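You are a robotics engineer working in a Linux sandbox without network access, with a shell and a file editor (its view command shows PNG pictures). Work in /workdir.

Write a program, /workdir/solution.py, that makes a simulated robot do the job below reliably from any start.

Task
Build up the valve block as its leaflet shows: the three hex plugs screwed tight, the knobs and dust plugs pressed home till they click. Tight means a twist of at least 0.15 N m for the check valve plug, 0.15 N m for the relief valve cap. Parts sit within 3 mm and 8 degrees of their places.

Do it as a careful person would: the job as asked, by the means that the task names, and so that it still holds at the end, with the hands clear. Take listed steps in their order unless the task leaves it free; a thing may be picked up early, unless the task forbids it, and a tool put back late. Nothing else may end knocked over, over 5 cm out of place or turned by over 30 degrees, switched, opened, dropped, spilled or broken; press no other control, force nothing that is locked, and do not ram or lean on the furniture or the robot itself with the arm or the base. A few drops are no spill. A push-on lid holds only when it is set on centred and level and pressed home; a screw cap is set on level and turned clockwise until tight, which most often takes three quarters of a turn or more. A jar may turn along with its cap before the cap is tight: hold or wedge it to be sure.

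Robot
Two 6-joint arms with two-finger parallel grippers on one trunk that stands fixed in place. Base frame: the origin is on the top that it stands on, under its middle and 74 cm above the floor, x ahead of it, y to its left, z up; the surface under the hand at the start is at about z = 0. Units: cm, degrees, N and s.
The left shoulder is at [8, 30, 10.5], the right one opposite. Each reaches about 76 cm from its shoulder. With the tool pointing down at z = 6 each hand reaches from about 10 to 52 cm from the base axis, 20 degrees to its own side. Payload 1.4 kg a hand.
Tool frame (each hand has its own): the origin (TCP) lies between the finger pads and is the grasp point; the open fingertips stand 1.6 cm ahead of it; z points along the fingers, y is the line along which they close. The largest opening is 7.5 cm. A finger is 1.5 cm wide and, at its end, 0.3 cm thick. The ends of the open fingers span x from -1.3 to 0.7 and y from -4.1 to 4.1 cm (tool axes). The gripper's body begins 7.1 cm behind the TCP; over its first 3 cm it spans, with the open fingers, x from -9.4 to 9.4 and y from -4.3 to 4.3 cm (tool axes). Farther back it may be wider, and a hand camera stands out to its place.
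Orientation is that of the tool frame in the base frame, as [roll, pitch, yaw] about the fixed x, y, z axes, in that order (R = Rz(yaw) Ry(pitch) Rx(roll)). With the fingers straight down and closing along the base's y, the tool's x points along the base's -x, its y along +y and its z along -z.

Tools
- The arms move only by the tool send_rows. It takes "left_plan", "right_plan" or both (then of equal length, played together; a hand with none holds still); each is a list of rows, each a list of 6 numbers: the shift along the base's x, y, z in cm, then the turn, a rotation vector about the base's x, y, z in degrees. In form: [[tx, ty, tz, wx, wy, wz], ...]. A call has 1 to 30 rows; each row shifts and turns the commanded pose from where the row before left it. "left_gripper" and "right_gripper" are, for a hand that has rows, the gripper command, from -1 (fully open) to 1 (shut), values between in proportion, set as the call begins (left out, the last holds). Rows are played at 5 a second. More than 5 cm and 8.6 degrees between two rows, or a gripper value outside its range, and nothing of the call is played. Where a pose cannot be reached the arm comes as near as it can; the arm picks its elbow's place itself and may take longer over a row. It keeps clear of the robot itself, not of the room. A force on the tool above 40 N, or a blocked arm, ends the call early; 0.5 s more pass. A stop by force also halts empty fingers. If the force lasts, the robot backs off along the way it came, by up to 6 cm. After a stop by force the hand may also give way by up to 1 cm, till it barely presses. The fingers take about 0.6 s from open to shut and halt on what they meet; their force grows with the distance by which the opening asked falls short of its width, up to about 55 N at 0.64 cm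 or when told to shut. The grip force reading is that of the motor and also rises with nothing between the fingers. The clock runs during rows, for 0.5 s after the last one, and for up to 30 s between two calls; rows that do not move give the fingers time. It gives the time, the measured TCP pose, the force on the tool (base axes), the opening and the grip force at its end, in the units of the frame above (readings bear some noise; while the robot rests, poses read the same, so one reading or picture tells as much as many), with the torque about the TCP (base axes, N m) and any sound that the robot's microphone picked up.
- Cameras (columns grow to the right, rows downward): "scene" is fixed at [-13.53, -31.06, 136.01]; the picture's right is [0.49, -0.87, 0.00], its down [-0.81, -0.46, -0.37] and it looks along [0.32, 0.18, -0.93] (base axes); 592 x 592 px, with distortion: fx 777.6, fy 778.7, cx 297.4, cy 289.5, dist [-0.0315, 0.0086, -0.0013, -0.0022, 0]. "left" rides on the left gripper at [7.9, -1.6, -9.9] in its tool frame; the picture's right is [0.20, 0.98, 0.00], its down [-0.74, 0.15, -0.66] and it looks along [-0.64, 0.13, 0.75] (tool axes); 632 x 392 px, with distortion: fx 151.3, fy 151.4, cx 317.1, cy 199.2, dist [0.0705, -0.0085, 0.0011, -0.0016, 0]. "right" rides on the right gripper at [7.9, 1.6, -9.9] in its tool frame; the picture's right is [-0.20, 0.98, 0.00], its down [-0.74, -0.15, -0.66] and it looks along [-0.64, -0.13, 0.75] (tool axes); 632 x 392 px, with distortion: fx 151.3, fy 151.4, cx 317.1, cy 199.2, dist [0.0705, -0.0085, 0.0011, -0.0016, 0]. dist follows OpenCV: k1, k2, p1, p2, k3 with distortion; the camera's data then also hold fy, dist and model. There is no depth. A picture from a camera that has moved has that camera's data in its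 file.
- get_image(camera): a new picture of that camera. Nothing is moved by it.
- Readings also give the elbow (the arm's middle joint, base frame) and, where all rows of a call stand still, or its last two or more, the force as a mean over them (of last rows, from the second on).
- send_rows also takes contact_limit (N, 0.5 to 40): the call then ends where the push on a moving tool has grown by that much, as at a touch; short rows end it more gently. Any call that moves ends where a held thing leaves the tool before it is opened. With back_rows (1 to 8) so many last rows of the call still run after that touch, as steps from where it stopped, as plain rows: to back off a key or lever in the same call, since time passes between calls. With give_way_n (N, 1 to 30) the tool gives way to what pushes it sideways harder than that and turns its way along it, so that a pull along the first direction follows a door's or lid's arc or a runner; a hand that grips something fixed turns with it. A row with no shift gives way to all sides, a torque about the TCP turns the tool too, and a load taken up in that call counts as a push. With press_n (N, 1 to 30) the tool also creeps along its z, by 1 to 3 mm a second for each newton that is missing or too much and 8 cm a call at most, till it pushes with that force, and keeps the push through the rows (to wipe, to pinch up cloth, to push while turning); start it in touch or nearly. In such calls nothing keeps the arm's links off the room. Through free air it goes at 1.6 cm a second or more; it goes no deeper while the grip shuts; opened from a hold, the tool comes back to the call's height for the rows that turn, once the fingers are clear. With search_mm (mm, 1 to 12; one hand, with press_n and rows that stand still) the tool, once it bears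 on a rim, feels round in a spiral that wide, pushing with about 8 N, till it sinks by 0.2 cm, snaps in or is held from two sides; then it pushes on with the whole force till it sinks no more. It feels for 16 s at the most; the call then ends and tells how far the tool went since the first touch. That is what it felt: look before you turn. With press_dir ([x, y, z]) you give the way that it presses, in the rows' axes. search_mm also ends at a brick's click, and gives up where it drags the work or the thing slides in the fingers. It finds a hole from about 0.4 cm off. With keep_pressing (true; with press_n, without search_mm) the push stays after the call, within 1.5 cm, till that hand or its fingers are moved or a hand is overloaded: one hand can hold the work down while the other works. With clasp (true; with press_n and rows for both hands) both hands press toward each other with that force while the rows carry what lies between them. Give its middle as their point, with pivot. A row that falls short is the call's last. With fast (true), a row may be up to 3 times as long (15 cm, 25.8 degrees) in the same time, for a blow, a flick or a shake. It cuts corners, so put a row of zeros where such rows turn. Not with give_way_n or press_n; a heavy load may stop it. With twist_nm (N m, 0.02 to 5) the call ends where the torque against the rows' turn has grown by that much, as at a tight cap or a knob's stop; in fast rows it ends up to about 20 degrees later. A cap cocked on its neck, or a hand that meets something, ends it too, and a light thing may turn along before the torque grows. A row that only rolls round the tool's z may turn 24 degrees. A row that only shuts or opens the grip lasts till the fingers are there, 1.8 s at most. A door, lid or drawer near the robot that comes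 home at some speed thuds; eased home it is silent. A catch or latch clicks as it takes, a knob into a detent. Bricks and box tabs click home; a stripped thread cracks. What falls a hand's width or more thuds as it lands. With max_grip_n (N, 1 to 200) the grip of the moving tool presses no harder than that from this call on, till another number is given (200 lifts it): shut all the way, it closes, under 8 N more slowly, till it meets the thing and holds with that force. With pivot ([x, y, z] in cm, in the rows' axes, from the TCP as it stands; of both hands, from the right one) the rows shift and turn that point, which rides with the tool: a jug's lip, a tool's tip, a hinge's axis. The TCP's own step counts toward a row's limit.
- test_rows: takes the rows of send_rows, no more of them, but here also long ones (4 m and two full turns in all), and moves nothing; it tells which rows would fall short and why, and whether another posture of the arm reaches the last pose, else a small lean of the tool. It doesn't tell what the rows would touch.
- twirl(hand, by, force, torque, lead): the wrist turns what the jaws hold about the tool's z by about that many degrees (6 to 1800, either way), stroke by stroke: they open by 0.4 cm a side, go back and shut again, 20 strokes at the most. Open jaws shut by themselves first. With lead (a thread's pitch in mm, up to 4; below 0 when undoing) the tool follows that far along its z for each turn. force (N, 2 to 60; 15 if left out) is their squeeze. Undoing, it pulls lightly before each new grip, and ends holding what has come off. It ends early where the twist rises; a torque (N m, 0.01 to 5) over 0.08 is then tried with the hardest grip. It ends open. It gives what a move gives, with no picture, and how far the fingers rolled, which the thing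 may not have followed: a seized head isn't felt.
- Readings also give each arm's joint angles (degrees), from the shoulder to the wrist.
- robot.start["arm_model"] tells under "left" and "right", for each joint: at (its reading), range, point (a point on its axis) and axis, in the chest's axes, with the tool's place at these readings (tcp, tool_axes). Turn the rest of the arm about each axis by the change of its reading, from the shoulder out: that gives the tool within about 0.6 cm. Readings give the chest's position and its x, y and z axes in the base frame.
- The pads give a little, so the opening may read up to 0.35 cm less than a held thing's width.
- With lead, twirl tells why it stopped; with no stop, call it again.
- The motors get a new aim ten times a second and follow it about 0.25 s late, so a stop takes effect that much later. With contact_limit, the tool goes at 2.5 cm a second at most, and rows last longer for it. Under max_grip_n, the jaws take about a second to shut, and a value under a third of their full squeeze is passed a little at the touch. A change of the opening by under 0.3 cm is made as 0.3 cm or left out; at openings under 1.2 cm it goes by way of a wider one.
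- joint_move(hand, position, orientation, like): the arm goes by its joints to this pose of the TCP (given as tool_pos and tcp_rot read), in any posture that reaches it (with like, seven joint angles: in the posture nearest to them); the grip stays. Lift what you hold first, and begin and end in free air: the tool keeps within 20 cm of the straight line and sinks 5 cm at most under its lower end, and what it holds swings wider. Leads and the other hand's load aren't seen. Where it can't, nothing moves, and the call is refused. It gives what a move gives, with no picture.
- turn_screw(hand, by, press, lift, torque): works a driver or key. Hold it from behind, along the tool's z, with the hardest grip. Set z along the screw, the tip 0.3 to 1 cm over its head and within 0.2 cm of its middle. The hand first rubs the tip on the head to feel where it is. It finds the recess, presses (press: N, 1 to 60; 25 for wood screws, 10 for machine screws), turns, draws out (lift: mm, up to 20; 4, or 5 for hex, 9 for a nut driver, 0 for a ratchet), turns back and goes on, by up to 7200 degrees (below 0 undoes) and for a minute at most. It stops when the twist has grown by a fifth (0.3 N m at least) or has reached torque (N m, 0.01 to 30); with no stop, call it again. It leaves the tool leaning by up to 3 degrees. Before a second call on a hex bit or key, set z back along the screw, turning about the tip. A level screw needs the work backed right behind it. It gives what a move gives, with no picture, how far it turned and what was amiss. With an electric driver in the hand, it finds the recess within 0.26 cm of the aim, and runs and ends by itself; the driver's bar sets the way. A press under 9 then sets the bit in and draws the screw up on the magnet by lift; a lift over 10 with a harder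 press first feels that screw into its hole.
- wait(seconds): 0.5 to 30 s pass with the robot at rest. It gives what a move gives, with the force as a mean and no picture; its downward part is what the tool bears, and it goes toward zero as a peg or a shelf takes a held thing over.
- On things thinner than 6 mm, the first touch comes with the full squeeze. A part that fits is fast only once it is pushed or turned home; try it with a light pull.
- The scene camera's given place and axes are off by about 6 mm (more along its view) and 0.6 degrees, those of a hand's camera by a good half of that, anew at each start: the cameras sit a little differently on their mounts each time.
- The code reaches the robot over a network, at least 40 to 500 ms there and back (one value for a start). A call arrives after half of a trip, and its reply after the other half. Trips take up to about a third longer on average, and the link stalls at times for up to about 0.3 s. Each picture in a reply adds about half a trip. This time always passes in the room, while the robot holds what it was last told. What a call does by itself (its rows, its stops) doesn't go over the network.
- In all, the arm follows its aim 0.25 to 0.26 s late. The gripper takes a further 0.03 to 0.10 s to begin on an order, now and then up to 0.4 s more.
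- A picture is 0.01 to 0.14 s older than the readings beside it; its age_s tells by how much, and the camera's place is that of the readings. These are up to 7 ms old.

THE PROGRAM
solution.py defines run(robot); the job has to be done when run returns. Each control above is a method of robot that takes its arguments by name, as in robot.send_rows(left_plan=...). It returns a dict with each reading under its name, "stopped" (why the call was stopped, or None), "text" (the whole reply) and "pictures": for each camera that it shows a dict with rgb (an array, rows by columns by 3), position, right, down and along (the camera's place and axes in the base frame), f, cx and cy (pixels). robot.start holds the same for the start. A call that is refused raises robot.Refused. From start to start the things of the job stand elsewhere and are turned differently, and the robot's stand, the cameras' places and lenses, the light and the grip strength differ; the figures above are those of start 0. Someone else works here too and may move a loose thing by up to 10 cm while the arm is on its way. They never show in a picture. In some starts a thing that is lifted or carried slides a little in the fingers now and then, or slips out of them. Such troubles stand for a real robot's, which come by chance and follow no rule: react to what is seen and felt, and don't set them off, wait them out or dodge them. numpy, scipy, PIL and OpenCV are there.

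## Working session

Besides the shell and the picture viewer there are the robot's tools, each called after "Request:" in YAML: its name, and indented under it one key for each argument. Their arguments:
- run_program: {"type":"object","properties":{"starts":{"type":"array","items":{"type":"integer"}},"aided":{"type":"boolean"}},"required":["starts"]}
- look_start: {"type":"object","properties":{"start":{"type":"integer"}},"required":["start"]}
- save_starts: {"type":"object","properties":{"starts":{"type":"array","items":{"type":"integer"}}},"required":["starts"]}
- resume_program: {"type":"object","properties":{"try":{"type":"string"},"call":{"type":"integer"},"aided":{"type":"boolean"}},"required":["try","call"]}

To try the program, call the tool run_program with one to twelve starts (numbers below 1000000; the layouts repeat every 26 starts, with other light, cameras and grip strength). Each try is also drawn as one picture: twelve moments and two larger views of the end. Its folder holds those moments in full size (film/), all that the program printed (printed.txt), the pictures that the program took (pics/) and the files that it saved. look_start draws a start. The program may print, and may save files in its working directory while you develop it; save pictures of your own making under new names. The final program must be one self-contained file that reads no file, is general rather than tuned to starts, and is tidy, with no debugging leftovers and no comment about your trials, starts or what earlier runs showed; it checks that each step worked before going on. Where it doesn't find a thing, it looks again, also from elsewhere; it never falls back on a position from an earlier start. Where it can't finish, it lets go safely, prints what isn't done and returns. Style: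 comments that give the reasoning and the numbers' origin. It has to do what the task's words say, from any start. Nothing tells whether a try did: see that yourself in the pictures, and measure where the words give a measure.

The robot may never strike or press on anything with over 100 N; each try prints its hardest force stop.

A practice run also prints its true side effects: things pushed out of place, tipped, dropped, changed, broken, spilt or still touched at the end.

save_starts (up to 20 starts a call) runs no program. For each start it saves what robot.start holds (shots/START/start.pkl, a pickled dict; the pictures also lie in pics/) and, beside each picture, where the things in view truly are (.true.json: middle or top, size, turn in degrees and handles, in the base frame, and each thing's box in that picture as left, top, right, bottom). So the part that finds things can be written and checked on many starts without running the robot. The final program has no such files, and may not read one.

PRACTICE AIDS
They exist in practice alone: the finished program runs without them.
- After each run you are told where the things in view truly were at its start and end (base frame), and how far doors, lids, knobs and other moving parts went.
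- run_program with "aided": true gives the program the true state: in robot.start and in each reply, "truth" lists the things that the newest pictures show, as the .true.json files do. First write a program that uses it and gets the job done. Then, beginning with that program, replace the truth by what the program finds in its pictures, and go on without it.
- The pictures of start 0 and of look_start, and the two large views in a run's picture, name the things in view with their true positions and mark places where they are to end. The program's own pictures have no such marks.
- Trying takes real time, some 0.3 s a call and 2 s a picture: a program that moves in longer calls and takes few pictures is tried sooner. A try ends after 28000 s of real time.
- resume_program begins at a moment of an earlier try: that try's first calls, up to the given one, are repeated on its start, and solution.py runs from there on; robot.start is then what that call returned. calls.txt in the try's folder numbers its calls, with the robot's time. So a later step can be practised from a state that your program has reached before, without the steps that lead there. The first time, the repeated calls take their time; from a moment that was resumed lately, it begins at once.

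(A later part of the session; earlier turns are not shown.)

View /workdir/v/a.png

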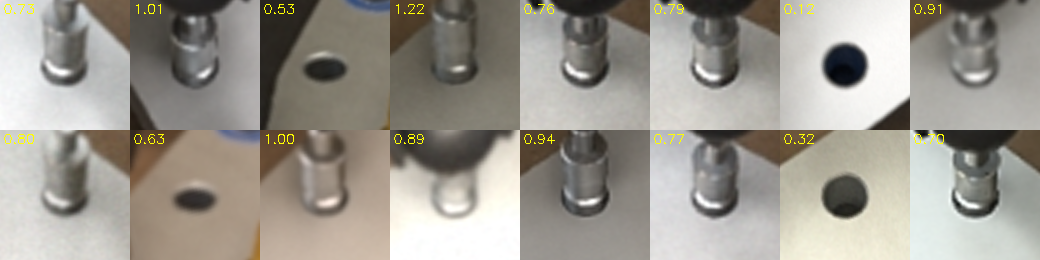

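```bash
cd /workdir && ls && wc -l src/*
```

```text
build.sh
dev
pics
res.sh
runs
shots
solution.py
src
src_pre039
src_v1
start0
tools_truth.py
v
   138 src/10_base.py
   459 src/20_arm.py
   302 src/30_block.py
   374 src/40_parts.py
   215 src/50_room.py
   418 src/55_find.py
   251 src/60_look.py
   537 src/70_handle.py
   373 src/80_job.py
  3067 total
```

```bash
cd /workdir && cat src/80_job.py
```

```text
# ---------------------------------------------------------------------------------------------
# The job
# ---------------------------------------------------------------------------------------------


class Seat:
    """Where a part goes. Heights are those of the part's lower end over the block's top.

    A part that misses its hole stops at the rim, one that is commanded to the aim and gets
    below enough is in, and rest is where it ends up. Readings of a touch are 0.2 cm too deep.
    """

    def __init__(self, block, kind, bore, rim, aim, enough, rest):
        self.block, self.kind, self.bore = block, kind, bore
        self.rim, self.aim, self.enough, self.rest = rim, aim, enough, rest
        self.drops = rest < -2  # the part falls down its bore once it is let go
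        self.filled = self.done = False
        self.turned = 0  # degrees by which its plug has been screwed in

    def point(self, height):
        return self.block.point(self.bore) + height * UP

    def part(self, height=None):
        height = self.rest if height is None else height
        return Part(self.kind, self.point(height + self.kind.length / 2))


# The leaflet's steps 2 to 9: part, bores, and the heights rim, aim, enough and rest.
LEAFLET = [
    (POPPET, [RELIEF_BORE], -0.5, -1.2, -0.8, -5.9),
    (BALL, CHECK_BORES, 0.0, -0.2, 0.4, -4.95),
    (RELIEF_SPRING, [RELIEF_BORE], -SEAT, -1.6, -1.1, -4.05),
    (CHECK_SPRING, CHECK_BORES, -SEAT, -1.45, -1.05, -3.4),
    (RELIEF_RING, [RELIEF_BORE], 0.4, 0.4, 0.95, -0.42),
    (CHECK_RING, CHECK_BORES, 0.4, 0.4, 0.95, -0.42),
    (RELIEF_CAP, [RELIEF_BORE], 0.05, -1.2, -0.55, -1.3),
    (CHECK_PLUG, CHECK_BORES, 0.05, -1.2, -0.55, -1.3),
    (RETURN_SPRING, SPOOL_BORES, 0.0, -1.1, -0.7, -5.9),
    (SPOOL, SPOOL_BORES, 0.0, -3.2, -2.3, -3.65),
    (KNOB, SPOOL_BORES, 4.05, 3.1, 3.45, 2.85),
    (DUST_PLUGS["red"], [PORTS["red"]], 0.0, -1.0, -0.6, -1.0),
    (DUST_PLUGS["blue"], [PORTS["blue"]], 0.0, -1.0, -0.6, -1.0)]
# The depth and the radius of the opening through which each coloured part drops.
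MOUTHS = {POPPET: (SEAT, 1.24), RELIEF_SPRING: (SEAT, 1.24), CHECK_SPRING: (SEAT, 1.04),
          RETURN_SPRING: (0.0, 0.81)}

# Where to try when a part misses its hole, along the tool's x and y. Holes take a part from
# about 0.15 cm off, and the pads tell its y better than the camera tells its x.
HOPS = [(0, 0), (0.2, 0), (-0.2, 0), (0, 0.18), (0, -0.18), (0.4, 0), (-0.4, 0),
        (0.2, 0.2), (-0.2, -0.2), (0.2, -0.2), (-0.2, 0.2), (0.6, 0), (-0.6, 0)]


class Job(Handler):
    """Builds the parts in, one seat after the other."""

    def __init__(self, robot):
        super().__init__(robot)
        self.seats = []

    @property
    def holder(self):
        return next((arm for arm in self.arms if arm.load is not None), None)

    def hover(self, arm, seat):
        """Holds the part over its seat; gives the tool's axes."""
        axes, joints = self.put_poses(arm, arm.load, seat, 2.0)
        i = self.first_reachable(arm, joints, range(len(joints)))
        if i is None:
            raise Trouble(f"the {seat.kind.name} cannot be brought to its seat in this grip")
        self.travel(arm, joints[i, 1], rest=1)
        arm.slide(seat.point(max(seat.rim, 0) + 1.2) - axes[i] @ arm.load.at(0), axes[i],
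                  speed=5.0, rest=4)
        self.align(arm, arm.load.posed(*arm.pose()).at(0))
        return axes[i]

    def lower(self, arm, seat):
        """Lowers the held part into its hole, trying round about where it meets the rim."""
        axes, end = self.hover(arm, seat), arm.load.at(0)
        side = unit(axes[:, 1] * [1, 1, 0])

        def pose(height, hop):
            return seat.point(height) - axes @ end + np.array(hop) @ [np.cross(side, UP), side]

        # A long way in is made in stages, each of which presses a missed rim with some 12 N.
        depths = np.linspace(seat.rim, seat.aim, 2 + int((seat.rim - seat.aim) / 1.5))[1:]
        slack = seat.enough - seat.aim
        for hop in HOPS:
            arm.slide(pose(seat.rim + 0.6, hop), axes, speed=4.0, rest=2, free=False)
            arm.slide(pose(seat.rim + 0.25, hop), axes, speed=3.0, rest=3)
            arm.settle(pose(seat.rim + 0.25, hop), axes, 0.05, end, 0.2)
            for depth in depths:
                arm.slide(pose(depth, hop), axes, speed=2.5, rest=3, free=False)
                lag = self.height(arm) - depth
                if lag > 0.25 and arm.force[2] < 3.5:  # the joints stick; nothing is in the way
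                    arm.slide(pose(depth - lag + 0.1, hop), axes, speed=2.5, rest=3, free=False)
                # What is to drop down its bore must hang free, or it has only slid in the fingers.
                if self.height(arm) > depth + slack or seat.drops and arm.force[2] > 4.5:
                    break
            else:
                return
            if seat.kind in SCREWED:  # its thread starts 0.7 cm below where it meets the O-ring
                slack = max(slack, self.height(arm) - 0.45 - seat.aim)
        raise Trouble(f"the {seat.kind.name} does not go in")

    @staticmethod
    def height(arm):
        return arm.load.posed(*arm.pose()).at(0)[2] - TOP

    def over(self, point, headings, opening):
        """The arm and the heading, of these, with which the fingers reach a point on the block."""
        options = []
        for arm in self.able:
            joints, gaps = self.usable(arm, np.tile(point + 0.2 * UP, (len(headings), 1)),
                                       aimed(headings), opening, self.room.fitted, 2.3)
            costs = awkward(joints[:, 0]) + np.arange(len(headings)) / 8 + 0.7 * arm.folded
            i = self.first_reachable(arm, joints, [i for i in costs.argsort() if gaps[i] > 0])
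            if i is not None:
                options.append((costs[i], arm, headings[i], joints[i, 1]))
        if not options:
            raise Trouble("no hand reaches that place on the block")
        _, arm, heading, joints = min(options, key=lambda option: option[0])
        self.travel(arm, joints, opening)
        return arm, aimed(heading)

    def ring_offset(self, arm, seat):
        """How far off its seat an O-ring seems to lie, if the hand's camera shows it at all."""
        view, home, ring = self.fitted_view(self.snap(arm)), seat.part(), seat.part()
        for starts in (np.zeros((1, 3)), 2.2 * circle(8)):
            if not ring.seen:
                ring = max((self.finder.locate([view], Part(seat.kind, home.centre + start), 1.3)
                            for start in starts), key=lambda part: part.gain)
                ring = self.finder.locate([view], self.finder.locate([view], ring), 0.3)
        return [ring.centre - home.centre] if ring.seen else []

    def centre_ring(self, arm, seat):
        """Tells whether an O-ring lies flat in its seat; one that rides on the rim is wiped in.

        Such a ring is raised and off to one side. From one side the two may cancel, so it is
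        looked at from two. Then the fingers shut just over the block's top, along the line on
        which it is off, till they are as far apart as it is wide, and it drops in.
        """
        width, middle = 2 * seat.kind.radius, seat.point(TIP + 0.2)
        for _ in range(7):
            offsets = self.ring_offset(arm, seat)
            behind = np.degrees(np.arctan2(*arm.pose()[1][1::-1, 0]))
            arm, _ = self.over(middle, behind + np.array([0, 30, -30, 60, -60, 90, -90]), WIDE)
            offsets += self.ring_offset(arm, seat)
            if not offsets:
                return False
            if norm(offsets).max() < 0.2:  # a seated one measures up to 0.15 cm off
                return True
            way, far = unit(np.mean(offsets, 0)), norm(offsets).max()
            point = middle + way * max(far - 1.4, 0)
            heading = np.degrees(np.arctan2(way[1], way[0])) + np.array(
                [side + swing for swing in (0, 15, -15, 30, -30) for side in (90, -90)])
            arm, axes = self.over(point, heading, min(width + 2 * far + 0.9, WIDE))
            self.align(arm, point)
            arm.slide(point + 0.4 * UP, axes, speed=5.0, rest=3)
            arm.settle(point, axes, 0.06, height=0.1)
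            arm.shut(14, width - 0.1)
            self.release(arm, width + 0.6)
        raise Trouble(f"the {seat.kind.name} does not lie flat")

    def press_home(self, arm, seat):
        """Presses in steps till the click; push fits here take up to about 25 N."""
        joints = arm.joints
        for force in (8, 14, 20, 26, 31, 35):
            arm.push(joints, force)
            if "snap" in arm.heard or self.height(arm) < seat.rest - 1.2:  # or it has slid off
                break
        arm.follow([joints], speed=6.0, free=False)
        if "snap" not in arm.heard:
            raise Trouble(f"the {seat.kind.name} did not click")

    def tighten(self, seat):
        """Screws a plug in by strokes of whole flats; tells whether it was there to be turned."""
        kind, options = seat.kind, []
        opening, angles = 2 * kind.radius + 0.6, np.arange(-180, 181, 10)
        point = seat.point(0.85 + TIP + 0.15)  # the fingertips just over the flange
        for arm in self.able:
            outward = np.degrees(np.arctan2(*(point - arm.base)[1::-1]))
            joints, gaps = self.usable(arm, np.tile(point, (len(angles), 1)),
                                       aimed(outward + angles), opening, self.room.fitted[-1:], 1.8)
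            for first, flats in product(range(len(angles)), (1, 2, 3)):
                span = slice(first, first + 6 * flats + 1)
                if first + 6 * flats < len(angles) and gaps[span].min() > 0.1:
                    options.append((awkward(joints[span, 0]).max() - 2 * flats
                                    + 0.5 * arm.folded,
                                    arm, outward + angles[span][::-1], joints[span][::-1]))
        options.sort(key=lambda option: option[0])
        for _, arm, headings, joints in options[:30]:
            if arm.can_reach([joints[0, 1], *joints[::2, 0]]):
                break
        else:
            raise Trouble(f"the {kind.name} cannot be turned")
        self.travel(arm, joints[0, 1], opening)
        self.align(arm, point)
        while seat.turned < 1800:  # the threads are three turns long
            arm.slide(point, aimed(headings[0]), speed=5.0, rest=3)
            arm.settle(point, aimed(headings[0]), 0.12, height=0.15)
            there = norm(arm.miss(point, aimed(headings[0]), TIP * UP)[0]) < 0.45
            if there:
                arm.shut(20)
            if not (there and kind.width - 0.5 < arm.width < kind.width + 0.3):
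                if seat.turned > 360:  # by then it is in its thread, and cannot have got away
                    raise Trouble(f"the fingers do not get hold of the {kind.name}'s head")
                break
            for heading in headings[3::3]:
                seat.turned += 30
                free = self.turn_head(arm, point - 0.15 * UP, aimed(heading), twist_nm=0.3)
                if (not free or abs(self.twist(arm)) > 0.22) and self.is_tight(arm):
                    self.release(arm, opening)
                    return True
            arm.let_go(opening)
            for heading in headings[::-6][1:-1]:
                arm.slide(point, aimed(heading), speed=15.0, rest=0)
        self.release(arm, opening)
        return False

    @staticmethod
    def turn_head(arm, point, axes, **options):
        """Turns the fingers with a plug's head between them; tells whether they got there."""
        free = arm.slide(point, axes, speed=8.0, free=False, **options)
        if arm.width < 2.0:  # the smallest head is 2.7 cm across its flats
            raise Trouble("the fingers have slid off a plug's head")
        return free

    @staticmethod
    def twist(arm):
        return arm.reply[arm.hand + "_torque"][2]

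    def is_tight(self, arm):
        """Turns on gently. The wrist's friction is about 0.1 N m of what the torque reads."""
        point, axes = arm.pose()
        for angle in range(2, 21, 2):
            self.turn_head(arm, point, turn(-angle * UP) @ axes, rest=3)
            if self.twist(arm) > 0.36:
                return True
        return False

    def book(self, seat, filled):
        """Notes that a seat has got its part, or has not after all."""
        seat.filled, seat.turned = filled, 0
        self.room.fitted = [seat.part() for seat in self.seats if seat.filled]
        self.finder.loose[seat.kind] += -1 if filled else 1
        self.finder.share_out()

    def place(self, seat):
        """Brings a part to its seat, and lets go of it once it is in."""
        arm = self.holder or self.fetch(seat)
        arm.heard = ""
        try:
            self.lower(arm, seat)
            if seat.kind in CLICKED:
                self.press_home(arm, seat)
        except Trouble:
            if seat.kind is KNOB and arm.load is not None:
                # Its hole is somewhere underneath, and will show when it is turned over.
                arm.load.tip(-arm.load.axis)
            raise
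        self.book(seat, True)
        room = 0.45 if seat.rim < 0 else 0.7  # down in an O-ring's seat there is little of it
        self.release(arm, arm.width + room, 4.0 if seat.kind is SPOOL else 2.5)
        return arm

    def has_dropped(self, arm, seat):
        """Whether a coloured part has gone down its bore; one that has not is loose again."""
        view, (depth, radius) = self.fitted_view(self.snap(arm)), MOUTHS[seat.kind]
        if not self.finder.sticks_out(view, seat.kind, seat.point(-depth), radius):
            return True
        stuck = self.finder.locate([view], seat.part(seat.aim), 0.6)
        stuck.perched = True
        lying = self.finder.identify([view], stuck.centre, TOP, [seat.kind]).get(seat.kind, stuck)
        part = max(stuck, lying, key=lambda part: part.gain)
        if part.match > 0.35:
            self.finder.finds.append({seat.kind: part})
            self.finder.share_out()
        return part.match <= 0.35

    def is_in(self, seat, arm):
        """Sees a part home that has been let go. The others were felt or heard going in."""
        if seat.kind in SCREWED:
            return self.tighten(seat)
        if seat.kind not in (*RINGS, *MOUTHS):
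            return True
        arm = arm or self.over(seat.point(TIP + 0.2), HEADINGS[::3], WIDE)[0]
        return self.centre_ring(arm, seat) if seat.kind in RINGS else self.has_dropped(arm, seat)

    def fit(self, seat):
        """Builds one part in. After a trouble it goes on from where it was."""
        if not self.is_in(seat, None if seat.filled else self.place(seat)):
            self.book(seat, False)
            raise Trouble(f"the {seat.kind.name} is not in its seat")
        seat.done = True

    def trace(self, arm, seat, place):
        """Looks for a part that has got away at that place.

        What was right over its bore and shows nowhere else has gone into it.
        """
        kind, above = seat.kind, norm((place - seat.point(0))[:2]) < 2.0
        if not (above and kind in MOUTHS) or self.has_dropped(arm, seat):
            self.search(kind, place)
        if above and self.finder.missing(kind) > self.unfound and kind not in CLICKED:
            self.book(seat, True)
        self.unfound = self.finder.missing(kind)

    def recover(self, seat, trouble):
        """Gets the hands clear, and puts down what they hold if there is a place for it."""
        for arm in [arm for arm in self.able if arm.load is not None or not arm.folded]:
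            place = (arm.load.posed(*arm.pose()).centre if arm.load else arm.pose()[0])
            if arm.load is not None and not isinstance(trouble, Dropped):
                arm.rise(2.5)
                arm.correct(-arm.local)
                if seat.kind is not SPOOL:  # that cannot be stood on the bench
                    self.set_down(arm, seat)
                continue
            self.release(arm, (arm.held_width if arm.load else arm.width) + 0.6, 2.0)
            if self.finder.missing(seat.kind) > self.unfound:
                self.trace(arm, seat, place)

    def persist(self, seat):
        """Tries a step till it is done, with a fresh look at everything after every third try."""
        trouble, self.failures, self.unfound = None, [], self.finder.missing(seat.kind)
        for attempt in range(10):
            try:
                if trouble is not None:
                    self.recover(seat, trouble)
                if attempt % 3 == 0 and attempt and not (seat.filled or self.holder):
                    self.take_stock()
                return self.fit(seat)
            except SETBACKS as new:
                trouble = new
                print(f"Setback with the {seat.kind.name}: {trouble}.")
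        raise trouble

    def prepare(self):
        self.bearings()
        self.take_stock(self.views)
        self.seats = [Seat(self.block, kind, bore, *heights)
                      for kind, bores, *heights in LEAFLET for bore in bores]

    def build(self):
        for seat in self.seats:
            if not seat.done:
                self.persist(seat)

    def stand_back(self):
        """Lets go of what is held, on the bench if that can be done, and folds both arms away."""
        for arm in self.arms:
            if arm.load is not None:
                with suppress(*SETBACKS):
                    self.set_down(arm, next(seat for seat in self.seats if not seat.done))
            if arm.load is not None:
                with suppress(Trouble):
                    arm.feel(0.5, 8.0)
                self.release(arm)
        for arm in sorted(self.arms, key=lambda arm: arm.folded) * 2:
            with suppress(Trouble):
                self.travel(arm, arm.home)


def run(robot):
    job = Job(robot)
    try:
        job.prepare()
        job.build()
        print("The valve block is built up.")
    except SETBACKS as trouble:
        left = [seat.kind.name for seat in job.seats if not seat.done]
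        print(f"Stopped, as {trouble}. Not built in: {', '.join(left) or 'any part'}.")
    finally:
        job.stand_back()
```

```bash
cd /workdir && cat src/70_handle.py
```

```text
# ---------------------------------------------------------------------------------------------
# Taking parts, standing them up and handing them on
# ---------------------------------------------------------------------------------------------

BITE = 0.45  # the fingertips end this far past the point at which they pinch
GIVE = 0.05  # by this much a light touch reads too deep
TILTS = np.array([0, 12, -12, 24, -24, 34, -34, 43])  # beyond these the hand meets the bench
HEADINGS = np.arange(0, 360, 10)

# left: the part's tilt after the hand has done what it can to right it; risk: the share of the
# cost that is due to tight gaps and earlier failures; direct: it can go straight to its seat.
Grip = namedtuple("Grip", "arm point axes joints opening left risk cost axis askew direct")


def tips_beyond(axes, way, width=0.0):
    """How far the fingertips' corners reach that way, from the point at which they pinch."""
    corners = axes @ np.array([[x, 0, BITE + 0.15] for x in (FRONT, FINGER[0, 1])]).T
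    return (way @ corners).max(-1) + np.abs(axes[..., 1] @ way) * width / 2


def ring_grips(ring):
    """An O-ring would fold if squeezed across, so it is taken by its cord.

    On its peg, the hand is rolled to bring one finger under its outside.
    """
    rolls = (25, -25) if ring.perched else (0,)
    axes = np.array([aimed(HEADINGS, tilt, roll) for tilt in (0, 14, -14, 26) for roll in rolls])
    side = np.resize([-1, 1], len(axes))[:, None, None]
    cord = ring.centre + (ring.kind.radius - 0.5) * side * unit(axes[..., 1] * [1, 1, 0])
    return cord - (TIP - 0.1) * axes[..., 2], axes, ring.kind.width


def square_grips(part, floor):
    """Tool points, axes and the part's width, as [style, heading], with the pads square to it.

    In one style the part sits alike in the hand.
    """
    kind, headings, width = part.kind, HEADINGS, part.kind.width
    if kind in RINGS:
        return ring_grips(part)
    if abs(part.axis[2]) < 0.99 and kind is not KNOB:
        headings = np.degrees(np.arctan2(part.axis[1], part.axis[0])) + np.array([0, 180])
    if part.axis[2] < 0.99:
        width = 2 * kind.radius
    axes = aimed(headings, TILTS[:, None])
    heights = np.full(axes.shape[:2], kind.waist)
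    if kind.hem:
        heights = np.where(axes[..., 2] @ part.axis < 0.1, np.minimum(
            kind.hem + tips_beyond(axes, -part.axis), kind.length + 0.1), kind.length / 2)
    pinch = part.at(heights)
    pinch[..., 2] = np.maximum(pinch[..., 2], floor + 0.15 + tips_beyond(axes, -UP))
    return pinch - (TIP - BITE) * axes[..., 2], axes, width


def askew_grips(part, floor, axes, aside):
    """Tool points and openings for any axes, and whether the pads get far enough round the part.

    It may lie that far off to one side; then one finger rakes it to the middle.
    """
    kind, rise = part.kind, np.outer(axes[..., 1] @ part.axis, UP)
    near, far = kind.depth(rise), kind.depth(-rise)
    height = kind.waist if part.axis[2] > 0.99 else kind.length / 2
    pinch = part.at(height) + axes[..., 1] * (
        aside + (far - near) / 2 - (height - kind.length / 2) * rise[:, 2])[:, None]
    openings = near + far + 2 * np.abs(aside) + 0.7
    lift = np.maximum(floor + 0.15 + tips_beyond(axes, -UP, openings + 0.3) - pinch[:, 2], 0)
    sound = (lift < 0.45) & (openings <= WIDE) & (openings * np.abs(axes[:, 2, 1]) < 1.8)
    return pinch + np.outer(lift, UP) - (TIP - BITE) * axes[..., 2], openings, sound


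def gripped(part, point, axes):
    """A part in the tool frame, once the pads have pushed it to the middle and square to them."""
    held, kind = part.seen_from(point, axes), part.kind
    if kind is KNOB:
        held.centre[1] -= held.at(kind.waist)[1]
    elif kind not in RINGS:
        held.centre[1], held.axis = 0, -UP if kind is BALL else unit(held.axis * [1, 0, 1])
    return held


def awkward(joints):
    """A cost that prefers the wrist near the middle of its range, and the elbow well bent.

    A stretched arm is hard to bring to a height: each degree of play moves it by nearly 1 cm.
    """
    return (np.abs(joints[..., 5]) / 100 + np.abs(joints[..., 4] - 90) / 60
            + np.maximum(60 - joints[..., 2], 0) / 10)


class Handler(Bench):
    """Finds a part and ends up holding it upright in a hand that can bring it to its seat."""

    def __init__(self, robot):
        super().__init__(robot)
        self.finder = Finder(self.room)
        self.failures = []  # the grips that did not work
        self.unfound = 0  # how many of its kind were missing when a part was last taken

    # -- planning

    def usable(self, arm, points, axes, opening, skip=(), rise=2.5, margin=3.0):
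        """Joint angles at tool poses and straight above them, and the least gap on the way."""
        gaps, joints = np.full(len(points), -9.0), np.zeros((len(points), 2, 6))
        good = (axes[:, 2, 2] < -0.5) & (norm((points - arm.base)[:, :2]) < 62)
        if good.any():
            low, reached = arm.solve(points[good], axes[good], margin=margin)
            joints[good, 0] = low
            good[good] = reached
        if good.any():
            high, reached = arm.solve(points[good] + rise * UP, axes[good], joints[good, 0], margin)
            joints[good, 1] = high
            good[good] = reached
        if good.any():
            way = np.concatenate([joints[good], joints[good].mean(1, keepdims=True)], 1)
            opening = np.broadcast_to(opening, good.shape)[good, None]
            gaps[good] = self.room.clearance(arm, way, opening, skip=skip).min(1)
        return joints, gaps

    @staticmethod
    def first_reachable(arm, joints, order, sink=0.6):
        """The first of these pairs of postures that the robot lets the arm take."""
        return next((i for i in order[:25] if arm.can_reach(joints[i, ::-1], sink=sink)), None)

    def put_poses(self, arm, held, seat, margin=3.0):
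        """Tool axes and postures that hold a part over its seat, spun about it, best first."""
        tool = np.array([0.0, 1.0, 0.0])
        tool = unit(tool - (tool @ held.axis) * held.axis)
        axes = turn(np.outer(HEADINGS, UP)) @ np.array([np.cross(tool, held.axis), tool, held.axis])
        points = seat.point(seat.aim) - axes @ held.at(0)
        # The gaps are judged with the fingertips just clear of the block.
        lowest = (points[:, None] + fingertips(held.kind.width) @ transposed(axes))[..., 2].min()
        lift = max(TOP + 0.2 - lowest, 0)
        joints, gaps = self.usable(arm, points + lift * UP, axes, held.kind.width + 0.6, (),
                                   max(seat.rim, 0) + 2.0 - seat.aim - lift, margin)
        cost = awkward(joints[:, 0]) + norm(joints[:, 1] - arm.joints) / 400
        cost -= np.minimum(gaps, 0.5)
        order = [i for i in cost.argsort() if gaps[i] > 0]
        return axes[order], joints[order]

    def plan_grip(self, part, seat, like=None):
        """The best way to take a part: straight to its seat, or else on to a free place.

        With like, the hand is there already and keeps near that grip.
        """
        ways = [(0.0, partial(self.plain_grips, 1.3)), (0.7, partial(self.plain_grips, 0.7))]
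        if part.kind not in RINGS and not (part.perched and part.centre[2] > 2):
            ways.append((2.0, self.cornered_grips))
        options = []
        for cost, way in ways:
            grips = [grip._replace(cost=grip.cost + cost)
                     for arm in ([like.arm] if like else self.able)
                     for grip in way(arm, part, seat, like)]
            grips.sort(key=lambda grip: grip.cost)
            options += grips[:12] + grips[12:200:8]  # the best ones may all be out of reach alike
            if grips and grips[0].risk < 1.2:
                break
        options.sort(key=lambda grip: grip.cost)
        for slack, grip in product((0.6, 0.25), options):
            if grip.arm.can_reach(grip.joints[::-1], slack, slack):
                part.axis = grip.axis
                return grip
        raise Trouble(f"there is no way to take the {part.kind.name}")

    def destined(self, grip, part, seat, fits, style=0):
        """A grip with the note whether it leads straight to the seat; fits caches that by style."""
        if style not in fits:
            held = gripped(part, grip.point, grip.axes)
            fits[style] = len(self.put_poses(grip.arm, held, seat, 4.5)[1]) > 1
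        # A spool that is put down has to lie, and is hard to get upright again.
        detour = 0 if fits[style] else 30 if part.kind is SPOOL else 4
        return grip._replace(direct=fits[style], cost=grip.cost + detour)

    def plain_grips(self, room, arm, part, seat, like):
        """Yields clear grips with the pads square to the part, and open by that much beyond it."""
        kind, upright = part.kind, part.axis[2] > 0.99
        ready = (upright or kind is SPOOL) and not part.lodged
        for axis in [part.axis] + [-part.axis] * (kind.reversible and not upright):
            part.axis = axis
            points, axes, width = square_grips(part, max(part.foot, self.room.level(part.centre)))
            styles = np.indices(points.shape[:2])[0]
            fits = {} if ready else dict.fromkeys(styles[:, 0], False)
            keep = norm(turn_of(axes @ like.axes.T)) < 11 if like else styles >= 0
            openings = np.full(keep.sum(), width + room)
            for i, grip in self.rate(arm, part, points[keep], axes[keep], openings)[0].items():
                yield self.destined(grip, part, seat, fits, styles[keep][i])

    def cornered_grips(self, arm, part, seat, like):
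        """Yields unlike grips for a part in a tight spot, only to get it out of there.

        The gaps are too narrow for a grid to hit, so the best of random grips are varied on.
        """
        random, found = self.room.random, []
        axes = aimed(*random.uniform([0, -38, -30], [360, 46, 30], (1500, 3)).T)
        if like:
            axes = turn(random.normal(0, 2, (200, 3))) @ like.axes
        aside = random.uniform(-2.5, 2.5, len(axes)) * random.integers(2, size=len(axes))
        floor = max(part.foot, self.room.level(part.centre))
        for spread in (1.5, 1) if like else (7, 5, 3, 2, 2):
            points, openings, sound = askew_grips(part, floor, axes, aside)
            axes, aside = axes[sound], aside[sound]
            grips, gaps = self.rate(arm, part, points[sound], axes, openings[sound], True)
            costs = 100 - gaps
            for i, grip in grips.items():
                costs[i] = grip.cost + abs(aside[i]) / 2
                found.append(grip._replace(cost=costs[i]))
            if gaps.max(initial=-9) < -3:
                break
            best = costs.argsort()[:40].repeat(8)
            noise = random.normal(0, spread, (len(best), 4))
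            axes, aside = turn(noise[:, :3]) @ axes[best], aside[best] + noise[:, 3] / 15
        fits = {} if part.kind is BALL else {0: False}
        while found:
            best = min(found, key=lambda grip: grip.cost)
            yield self.destined(best, part, seat, fits)
            found = [grip for grip in found if np.abs(grip.joints - best.joints).max() > 5]

    def rate(self, arm, part, points, axes, openings, askew=False):
        """The grips that keep clear of everything else, by their numbers, and all their gaps."""
        joints, gaps = self.usable(arm, points, axes, openings, [part])
        least = 0.01 if part.kind in RINGS else 0.1
        for share in (0.67, 0.33) * askew:  # nothing else may lie between the fingers
            if (clear := gaps > least).any():
                gaps[clear] = np.minimum(gaps[clear], self.room.clearance(
                    arm, joints[clear, 0], share * openings[clear], skip=[part]))
        clear = np.flatnonzero(gaps > least)
        if not len(clear):
            return {}, gaps
        points, axes, joints, openings = points[clear], axes[clear], joints[clear], openings[clear]
        # Where the bench itself is the nearest thing, the gap to the others is what counts.
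        higher = self.usable(arm, points + 0.6 * UP, axes, openings, [part])[1]
        risks = (2 * np.maximum(0.6 - gaps[clear], 0) + 1.5 * (1 - higher.clip(0, 1))
                 + np.maximum(1.5 - arm.own_gap(joints[:, 0]), 0))
        for failed in self.failures:
            risks += 2.0 * ((norm(points - failed.point) < 1.5)
                            & (norm(turn_of(axes @ failed.axes.T)) < 25))
        eyes = points + 2.5 * UP + axes @ arm.nominal_eye
        blind = self.room.behind_block(eyes, part.centre, 0.6) & (part.foot < TOP - 1)
        left = tilt_of(apply(aimed(0, np.arange(-39, 46, 3)), (part.axis @ axes)[:, None])).min(1)
        costs = (risks + tilt_of(-axes[..., 2]) / 15 + awkward(joints[:, 0]) + 1.5 * blind
                 + norm(part.centre - arm.base) / 30 + (part.axis[2] < 0.99) * left / 4)
        return {i: Grip(arm, *row, part.axis, askew, False) for i, *row
                in zip(clear, points, axes, joints, openings, left, risks, costs)}, gaps

    def free_places(self, giver, seat):
        """Places on the bench with room all round, best for the hand nearest to the seat."""
        x, y = np.meshgrid(np.arange(15, 45, 2.0), np.arange(-42, 43, 2.0) + self.block.origin[1])
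        places = np.c_[x.ravel(), y.ravel(), np.zeros(x.size)]
        room = np.min([box_distance(places + UP, *box) - 2 * (box[2][2] > 5)
                       for box in self.room.boxes()]
                      + [rod_distance(places + UP, *rod) for rod in self.room.rods()], axis=0)
        taker = min(self.able, key=lambda arm: norm(arm.base - seat.point(0)))
        cost = -np.minimum(room, 6) + norm(places - giver.pose()[0]) / 20
        for arm in (giver, taker):
            cost += np.maximum(np.abs(norm(places - arm.base) - 29) - 6, 0) * 0.6
        return places[[i for i in cost.argsort() if room[i] > 2.5]]

    # -- doing

    def view_of(self, part, arm):
        """A picture from where the hand is. For a part on the block, that sets the arm right."""
        return self.align(arm, part.centre) if part.centre[2] > TOP - 1 else self.snap(arm)

    def touch(self, grip):
        """Feels for the bench or the tray near a grip. Gives how much higher the hand really is.

        Away from the block the arm's height is off by up to 1 cm. The fingers go down on either
        side of the part if there is room, or else on a free spot near it.
        """
        arm, opening, options = grip.arm, min(grip.opening + 0.8, WIDE), []
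        shifts = np.vstack([np.zeros(3)] + [radius * circle(12) for radius in (3.5, 5, 7, 10)])
        lean = np.degrees(np.cross(grip.axes[:, 2], -UP))
        for share in (0, 0.5):
            axes = turn(share * lean) @ grip.axes
            tips = fingertips(opening) @ axes.T
            points = grip.point + TIP * (grip.axes - axes)[:, 2] + shifts
            levels = self.room.level(points[:, None, None] + tips[:, None] + 0.8 * circle(6))
            floors = levels.max((1, 2))
            points[:, 2] = floors + 0.7 - tips[:, 2].min()
            joints, gaps = self.usable(arm, points, np.tile(axes, (len(points), 1, 1)), opening)
            good = (gaps > 0.5) & (levels.min((1, 2)) == floors) & np.isin(floors, (0, TRAY_TOP))
            cost = norm(shifts) + 6 * share + 3 * np.maximum(2 - arm.own_gap(joints[:, 0]), 0)
            cost += self.room.random.uniform(0, 5 * (len(self.failures) > 1), len(cost))
            options += [(cost[i], share or norm(shifts[i]), floors[i], joints[i])
                        for i in np.flatnonzero(good)]
        options.sort(key=lambda option: option[0])
        i = self.first_reachable(arm, np.array([option[3] for option in options]),
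                                 range(len(options)), 2.0)
        if i is None:
            return 0.0
        _, detour, floor, joints = options[i]
        if detour:
            self.travel(arm, joints[1], opening, rest=1)
        arm.slide(*arm.pose(joints[0]), speed=6.0, opening=opening, free=False)
        felt = arm.feel(0.45, 2.0, firm=True)
        point, axes = felt or arm.pose()
        error = floor - GIVE - (point + fingertips(arm.width) @ axes.T)[:, 2].min()
        if not felt or abs(error) > 1.3:
            raise Trouble("the fingers did not find the bench")
        arm.correct(error * UP)
        if detour:
            arm.rise(3.0)
            self.travel(arm, grip.joints[1], grip.opening, rest=1)
        return error

    def take(self, grip, part, view):
        """From above the part that a view has shown: down, shut, and up again with it."""
        arm, kind, planned = grip.arm, part.kind, part.centre
        ring, self.unfound = kind in RINGS, self.finder.missing(kind)
        if part.lodged:  # a touch may send it down
            self.finder.forget(part)
        if part.centre[2] < TOP - 1:
            ray = part.centre - view.eye  # seen from higher up, a part lies farther off
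            higher = self.touch(grip) * (view.arm is arm)
            part.centre = part.centre - higher * ray * [1, 1, 0] / ray[2]
        arm.slide(grip.point + part.centre - planned + 1.4 * UP, grip.axes, speed=6.0, rest=3,
                  opening=grip.opening)
        view = self.view_of(part, arm)
        found = self.finder.locate([view], part, 0.8)
        if found.seen:
            part.centre = found.centre
        elif found.views and kind is not SPOOL:
            raise Trouble(f"the {kind.name} is no longer there")
        point = grip.point + part.centre - planned
        if arm.line(point + 2.3 * UP, grip.axes) is None:
            raise Trouble(f"the {kind.name} could not be lifted from there")
        stop = point + 0.5 * ring * UP  # the last bit presses on the O-ring's peg
        if arm.slide(stop, grip.axes, speed=4.0, rest=3):
            arm.settle(stop, grip.axes, 0.08, height=0.13)
        if norm(arm.miss(stop, grip.axes, TIP * UP)[0]) > 0.45:
            raise Trouble(f"something keeps the fingers from the {kind.name}")
        if ring:
            arm.slide(point, grip.axes, speed=2.0, rest=3, free=False)
        arm.shut(kind.squeeze)
        held = gripped(part, *arm.pose())
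        # The pads give by about 0.1 cm; a hexagon may be held by its corners.
        least, most = kind.width - 0.4, kind.width + (0.3 if kind in SCREWED else 0.02)
        if ring:
            least, most = 0.25, 0.85
        elif part.axis[2] < 0.99 or grip.askew or part.lodged:
            least, most = 0.6 * kind.width, min(grip.opening - 0.2, 2 * kind.radius + kind.length)
        if not least < arm.width < most:
            width = arm.width
            arm.let_go(grip.opening)
            self.finder.blanks.append(part.centre)
            raise Trouble(f"the fingers shut to {width} cm, which is no {kind.name}")
        arm.load, arm.held_width = held, arm.width
        arm.slide(point + 2.3 * UP, grip.axes, speed=5.0, rest=3, free=False)
        self.finder.forget(part)
        if part.perched and ring:
            self.room.pegs.append((part.centre - 0.5 * UP, UP, 1.3, 0.9))
        if part.perched and kind is SPOOL:
            self.finder.emptied.append(part.centre)
        if kind not in (BALL, SPOOL):  # these mirror the fingers, and show where they are not
            if self.room.behind_block(arm.camera(arm.joints)[0], part.centre + 2.3 * UP, 1.0):
                arm.rise(4.0)
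            found = self.finder.in_hand(arm, self.snap(arm))
            arm.load = found if found.seen else held
        arm.correct(-arm.local)

    def release(self, arm, opening=None, rise=2.5):
        """Lets go and gets clear. Fingers that have jammed against a seat's wall close a little."""
        arm.let_go(max(opening or arm.width + 0.7, 1.25))  # under 1.2 cm they would overshoot
        low = arm.pose()[0][2]
        arm.rise(rise)
        if arm.pose()[0][2] < low + 0.3 * rise and arm.force[2] < -arm.FRICTION:
            arm.hold(4, arm.width - 0.4)
            arm.rise(rise)
        arm.correct(-arm.local)

    def rest_poses(self, arm, seat, tilt):
        """Tool poses that put the held part down at that tilt, with their costs.

        From 22 degrees a part rights itself. A knob that is not upright would roll back, so it
        is rested in one of the block's ports, which holds it at any tilt.
        """
        held, kind = arm.load, arm.load.kind
        axes = aimed(0, np.arange(-46, 50, 3.0))
        if kind in RINGS:
            side = unit(np.cross(held.axis, [1, 0, 0]))
            axes = np.array([[np.cross(side, held.axis), side, held.axis]])
        miss = np.abs(tilt_of(axes @ held.axis) - tilt)
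        keep = miss < (22 if tilt == 0 else miss.min() + 40 if kind is KNOB else 5)
        axes = (turn(np.outer(HEADINGS[::2], UP))[:, None] @ axes[keep]).reshape(-1, 3, 3)
        miss = np.tile(miss[keep], len(HEADINGS[::2]))
        middles, depths = axes @ held.centre, kind.depth(axes @ held.axis)
        if kind is KNOB and tilt:  # the middle of a ball of 1.4 cm, over a hole of 1.03 cm
            places = np.array([place for place in self.block.point(list(PORTS.values()))
                               if all(norm(part.centre - place) > 3 for part in self.room.parts)])
            middles, depths = axes @ held.at(kind.waist), 0.95
        else:
            places = self.free_places(arm, seat)[:48:4]
        tips = -(fingertips(arm.width + 0.7) @ transposed(axes))[..., 2].min(1)
        heights = np.maximum(depths - middles[:, 2], tips) + 0.03
        points = places[:, None] - middles * [1, 1, 0] + np.outer(heights, UP)
        cost = np.maximum(miss, 2) / 3 + np.arange(len(places))[:, None] / 4
        return points.reshape(-1, 3), np.tile(axes, (len(places), 1, 1)), cost.ravel()

    def plan_rest(self, arm, seat):
        """Where to put the held part: upright, or else so that the next grip gets it further."""
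        held, kind = arm.load, arm.load.kind
        for tilt in (0, 1) if kind is KNOB else kind.rests:
            points, axes, cost = self.rest_poses(arm, seat, tilt)
            if not len(points):
                continue
            joints, gaps = self.usable(arm, points + 0.1 * UP, axes, arm.width + 1.2)
            cost += awkward(joints[:, 0]) - np.minimum(arm.own_gap(joints[:, 0]), 3)
            cost += self.room.random.uniform(0, 2 if tilt else 0, len(cost))
            options = []
            for i in [i for i in cost.argsort() if gaps[i] > 0][:12]:
                part = held.posed(points[i], axes[i])
                if tilt == 0:
                    part = Part(kind, np.r_[part.centre[:2], kind.length / 2])
                try:
                    left = self.plan_grip(part, seat).left if tilt else 0
                except Trouble:
                    left = 180
                if arm.can_reach(joints[i, ::-1]):
                    options.append((left, points[i], axes[i], joints[i, 1], part))
                    if left < max(18, tilt_of(part.axis) - 72):
                        break
            if options:
                return min(options, key=lambda option: option[0])[1:]
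        raise Trouble(f"there is no place for the {kind.name}")

    def set_down(self, arm, seat):
        """Puts the held part on a free place, as upright as the hand can tilt it."""
        point, axes, above, part = self.plan_rest(arm, seat)
        part.perched = part.centre[2] > TOP
        self.travel(arm, above)
        if part.perched:
            self.align(arm, part.centre)
        arm.slide(point + 0.6 * UP, axes, speed=5.0, rest=3)
        if part.perched:
            arm.settle(point + 0.6 * UP, axes, 0.12)
        arm.feel(0.35, 2.0)
        arm.follow([arm.joints], free=False)  # takes the weight off it
        part.gain = part.match = 2.0
        self.finder.finds.append({part.kind: part})
        self.release(arm, arm.width + 1.2)
        self.finder.share_out()
        return part

    def take_stock(self, views=()):
        """Looks all over the bench for the furniture and for the loose parts."""
        views = [*views, *self.survey(views=views)]
        find_furniture(self.room, views)
        self.finder.finds = [find for find in self.finder.finds if not (
            best_of(find).perched and best_of(find).kind in (SPOOL, *RINGS))]
        self.finder.share_out()
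        self.finder.look_in_trays(views, True)
        self.finder.discover(views)

    def search(self, kind, near=None):
        """Looks round a place, then all over the bench, till a missing part of that kind shows."""
        finder, missing = self.finder, self.finder.missing(kind, kind.sure)
        on_block = near is not None and self.room.level(near) == TOP
        if not finder.missing(kind) or on_block and self.search_block(kind):
            return
        for radius in () if near is None else (13, 26):
            for view in self.survey(near, radius):
                finder.look_in_trays([view], False)
                finder.discover([view])
                if finder.missing(kind, kind.sure) < missing:
                    return
        self.take_stock()
        if finder.missing(kind, kind.sure) >= missing and not on_block:
            self.search_block(kind)

    def search_block(self, kind):
        """Looks at each half of the block's top from two sides; tells if that kind is on it."""
        views = []
        for y in (-6, -6, 6, 6):
            views.append(self.look_at(Part(kind, self.block.point([0, y, 1])), views))
        return self.finder.look_on_block([self.fitted_view(view) for view in views], kind)

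    def confirm(self, part, arm):
        """A fresh view of a part, if possible from where the hand is, and the part as it shows."""
        view = self.view_of(part, arm)
        if not self.finder.shows(view, part):
            view = self.look_at(part)
        return view, self.finder.recheck(part, [view]) if self.finder.shows(view, part) else part

    def examine(self, part, views=()):
        """Looks at a part from several sides to tell how it lies, or where it has gone."""
        views = list(views)
        while len(views) < (4 if part.kind is KNOB else 3):
            views.append(self.look_at(part, views))
        if self.finder.recheck(part, views) is None:
            self.finder.discover(views)

    def fetch(self, seat):
        """Gives the arm that holds the seat's part, upright and within reach of the seat."""
        kind, examined, spot = seat.kind, np.full(3, np.inf), None
        missing = min(self.finder.missing(kind), self.finder.loose[kind] - 1)
        for _ in range(24):
            if self.finder.missing(kind) > missing:
                self.search(kind, spot)
                missing = self.finder.missing(kind)
            parts = [part for part in self.room.parts if part.kind is kind]
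            if not parts:
                break
            # Of a pair, the left one goes to the left seat.
            part = min(parts, key=lambda part: norm(part.centre - spot) if spot is not None else (
                self.finder.blanks_at(part), -part.centre[1] * seat.bore[1]))
            spot = part.centre
            try:
                grip = self.plan_grip(part, seat)
            except Trouble:
                if norm(spot - examined) < 1.5:
                    self.finder.blanks.append(spot)
                    raise
                self.examine(part)
                examined = spot
                continue
            self.travel(grip.arm, grip.joints[1], grip.opening)
            view, fresh = self.confirm(part, grip.arm)
            if fresh is None or fresh.kind is not kind:
                continue
            spot = fresh.centre
            if fresh.doubtful and norm(spot - examined) > 1.5:
                self.examine(fresh, [view])
                examined = spot
            elif (norm(spot - part.centre) < 1.2 and abs(fresh.axis @ part.axis) > 0.9
                  and abs(fresh.axis[2] - part.axis[2]) < 0.2):
                try:
                    grip = self.plan_grip(fresh, seat, grip)
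                except Trouble:
                    continue
                if np.abs(grip.joints[1] - grip.arm.joints).max() > (1 if grip.askew else 4):
                    self.travel(grip.arm, grip.joints[1], grip.opening, rest=1)
                self.failures.append(grip)
                self.take(grip, fresh, view)
                self.failures.pop()
                if grip.direct:
                    return grip.arm
                spot, examined = self.set_down(grip.arm, seat).centre, np.full(3, np.inf)
        raise Trouble(f"no {kind.name} could be taken")
```

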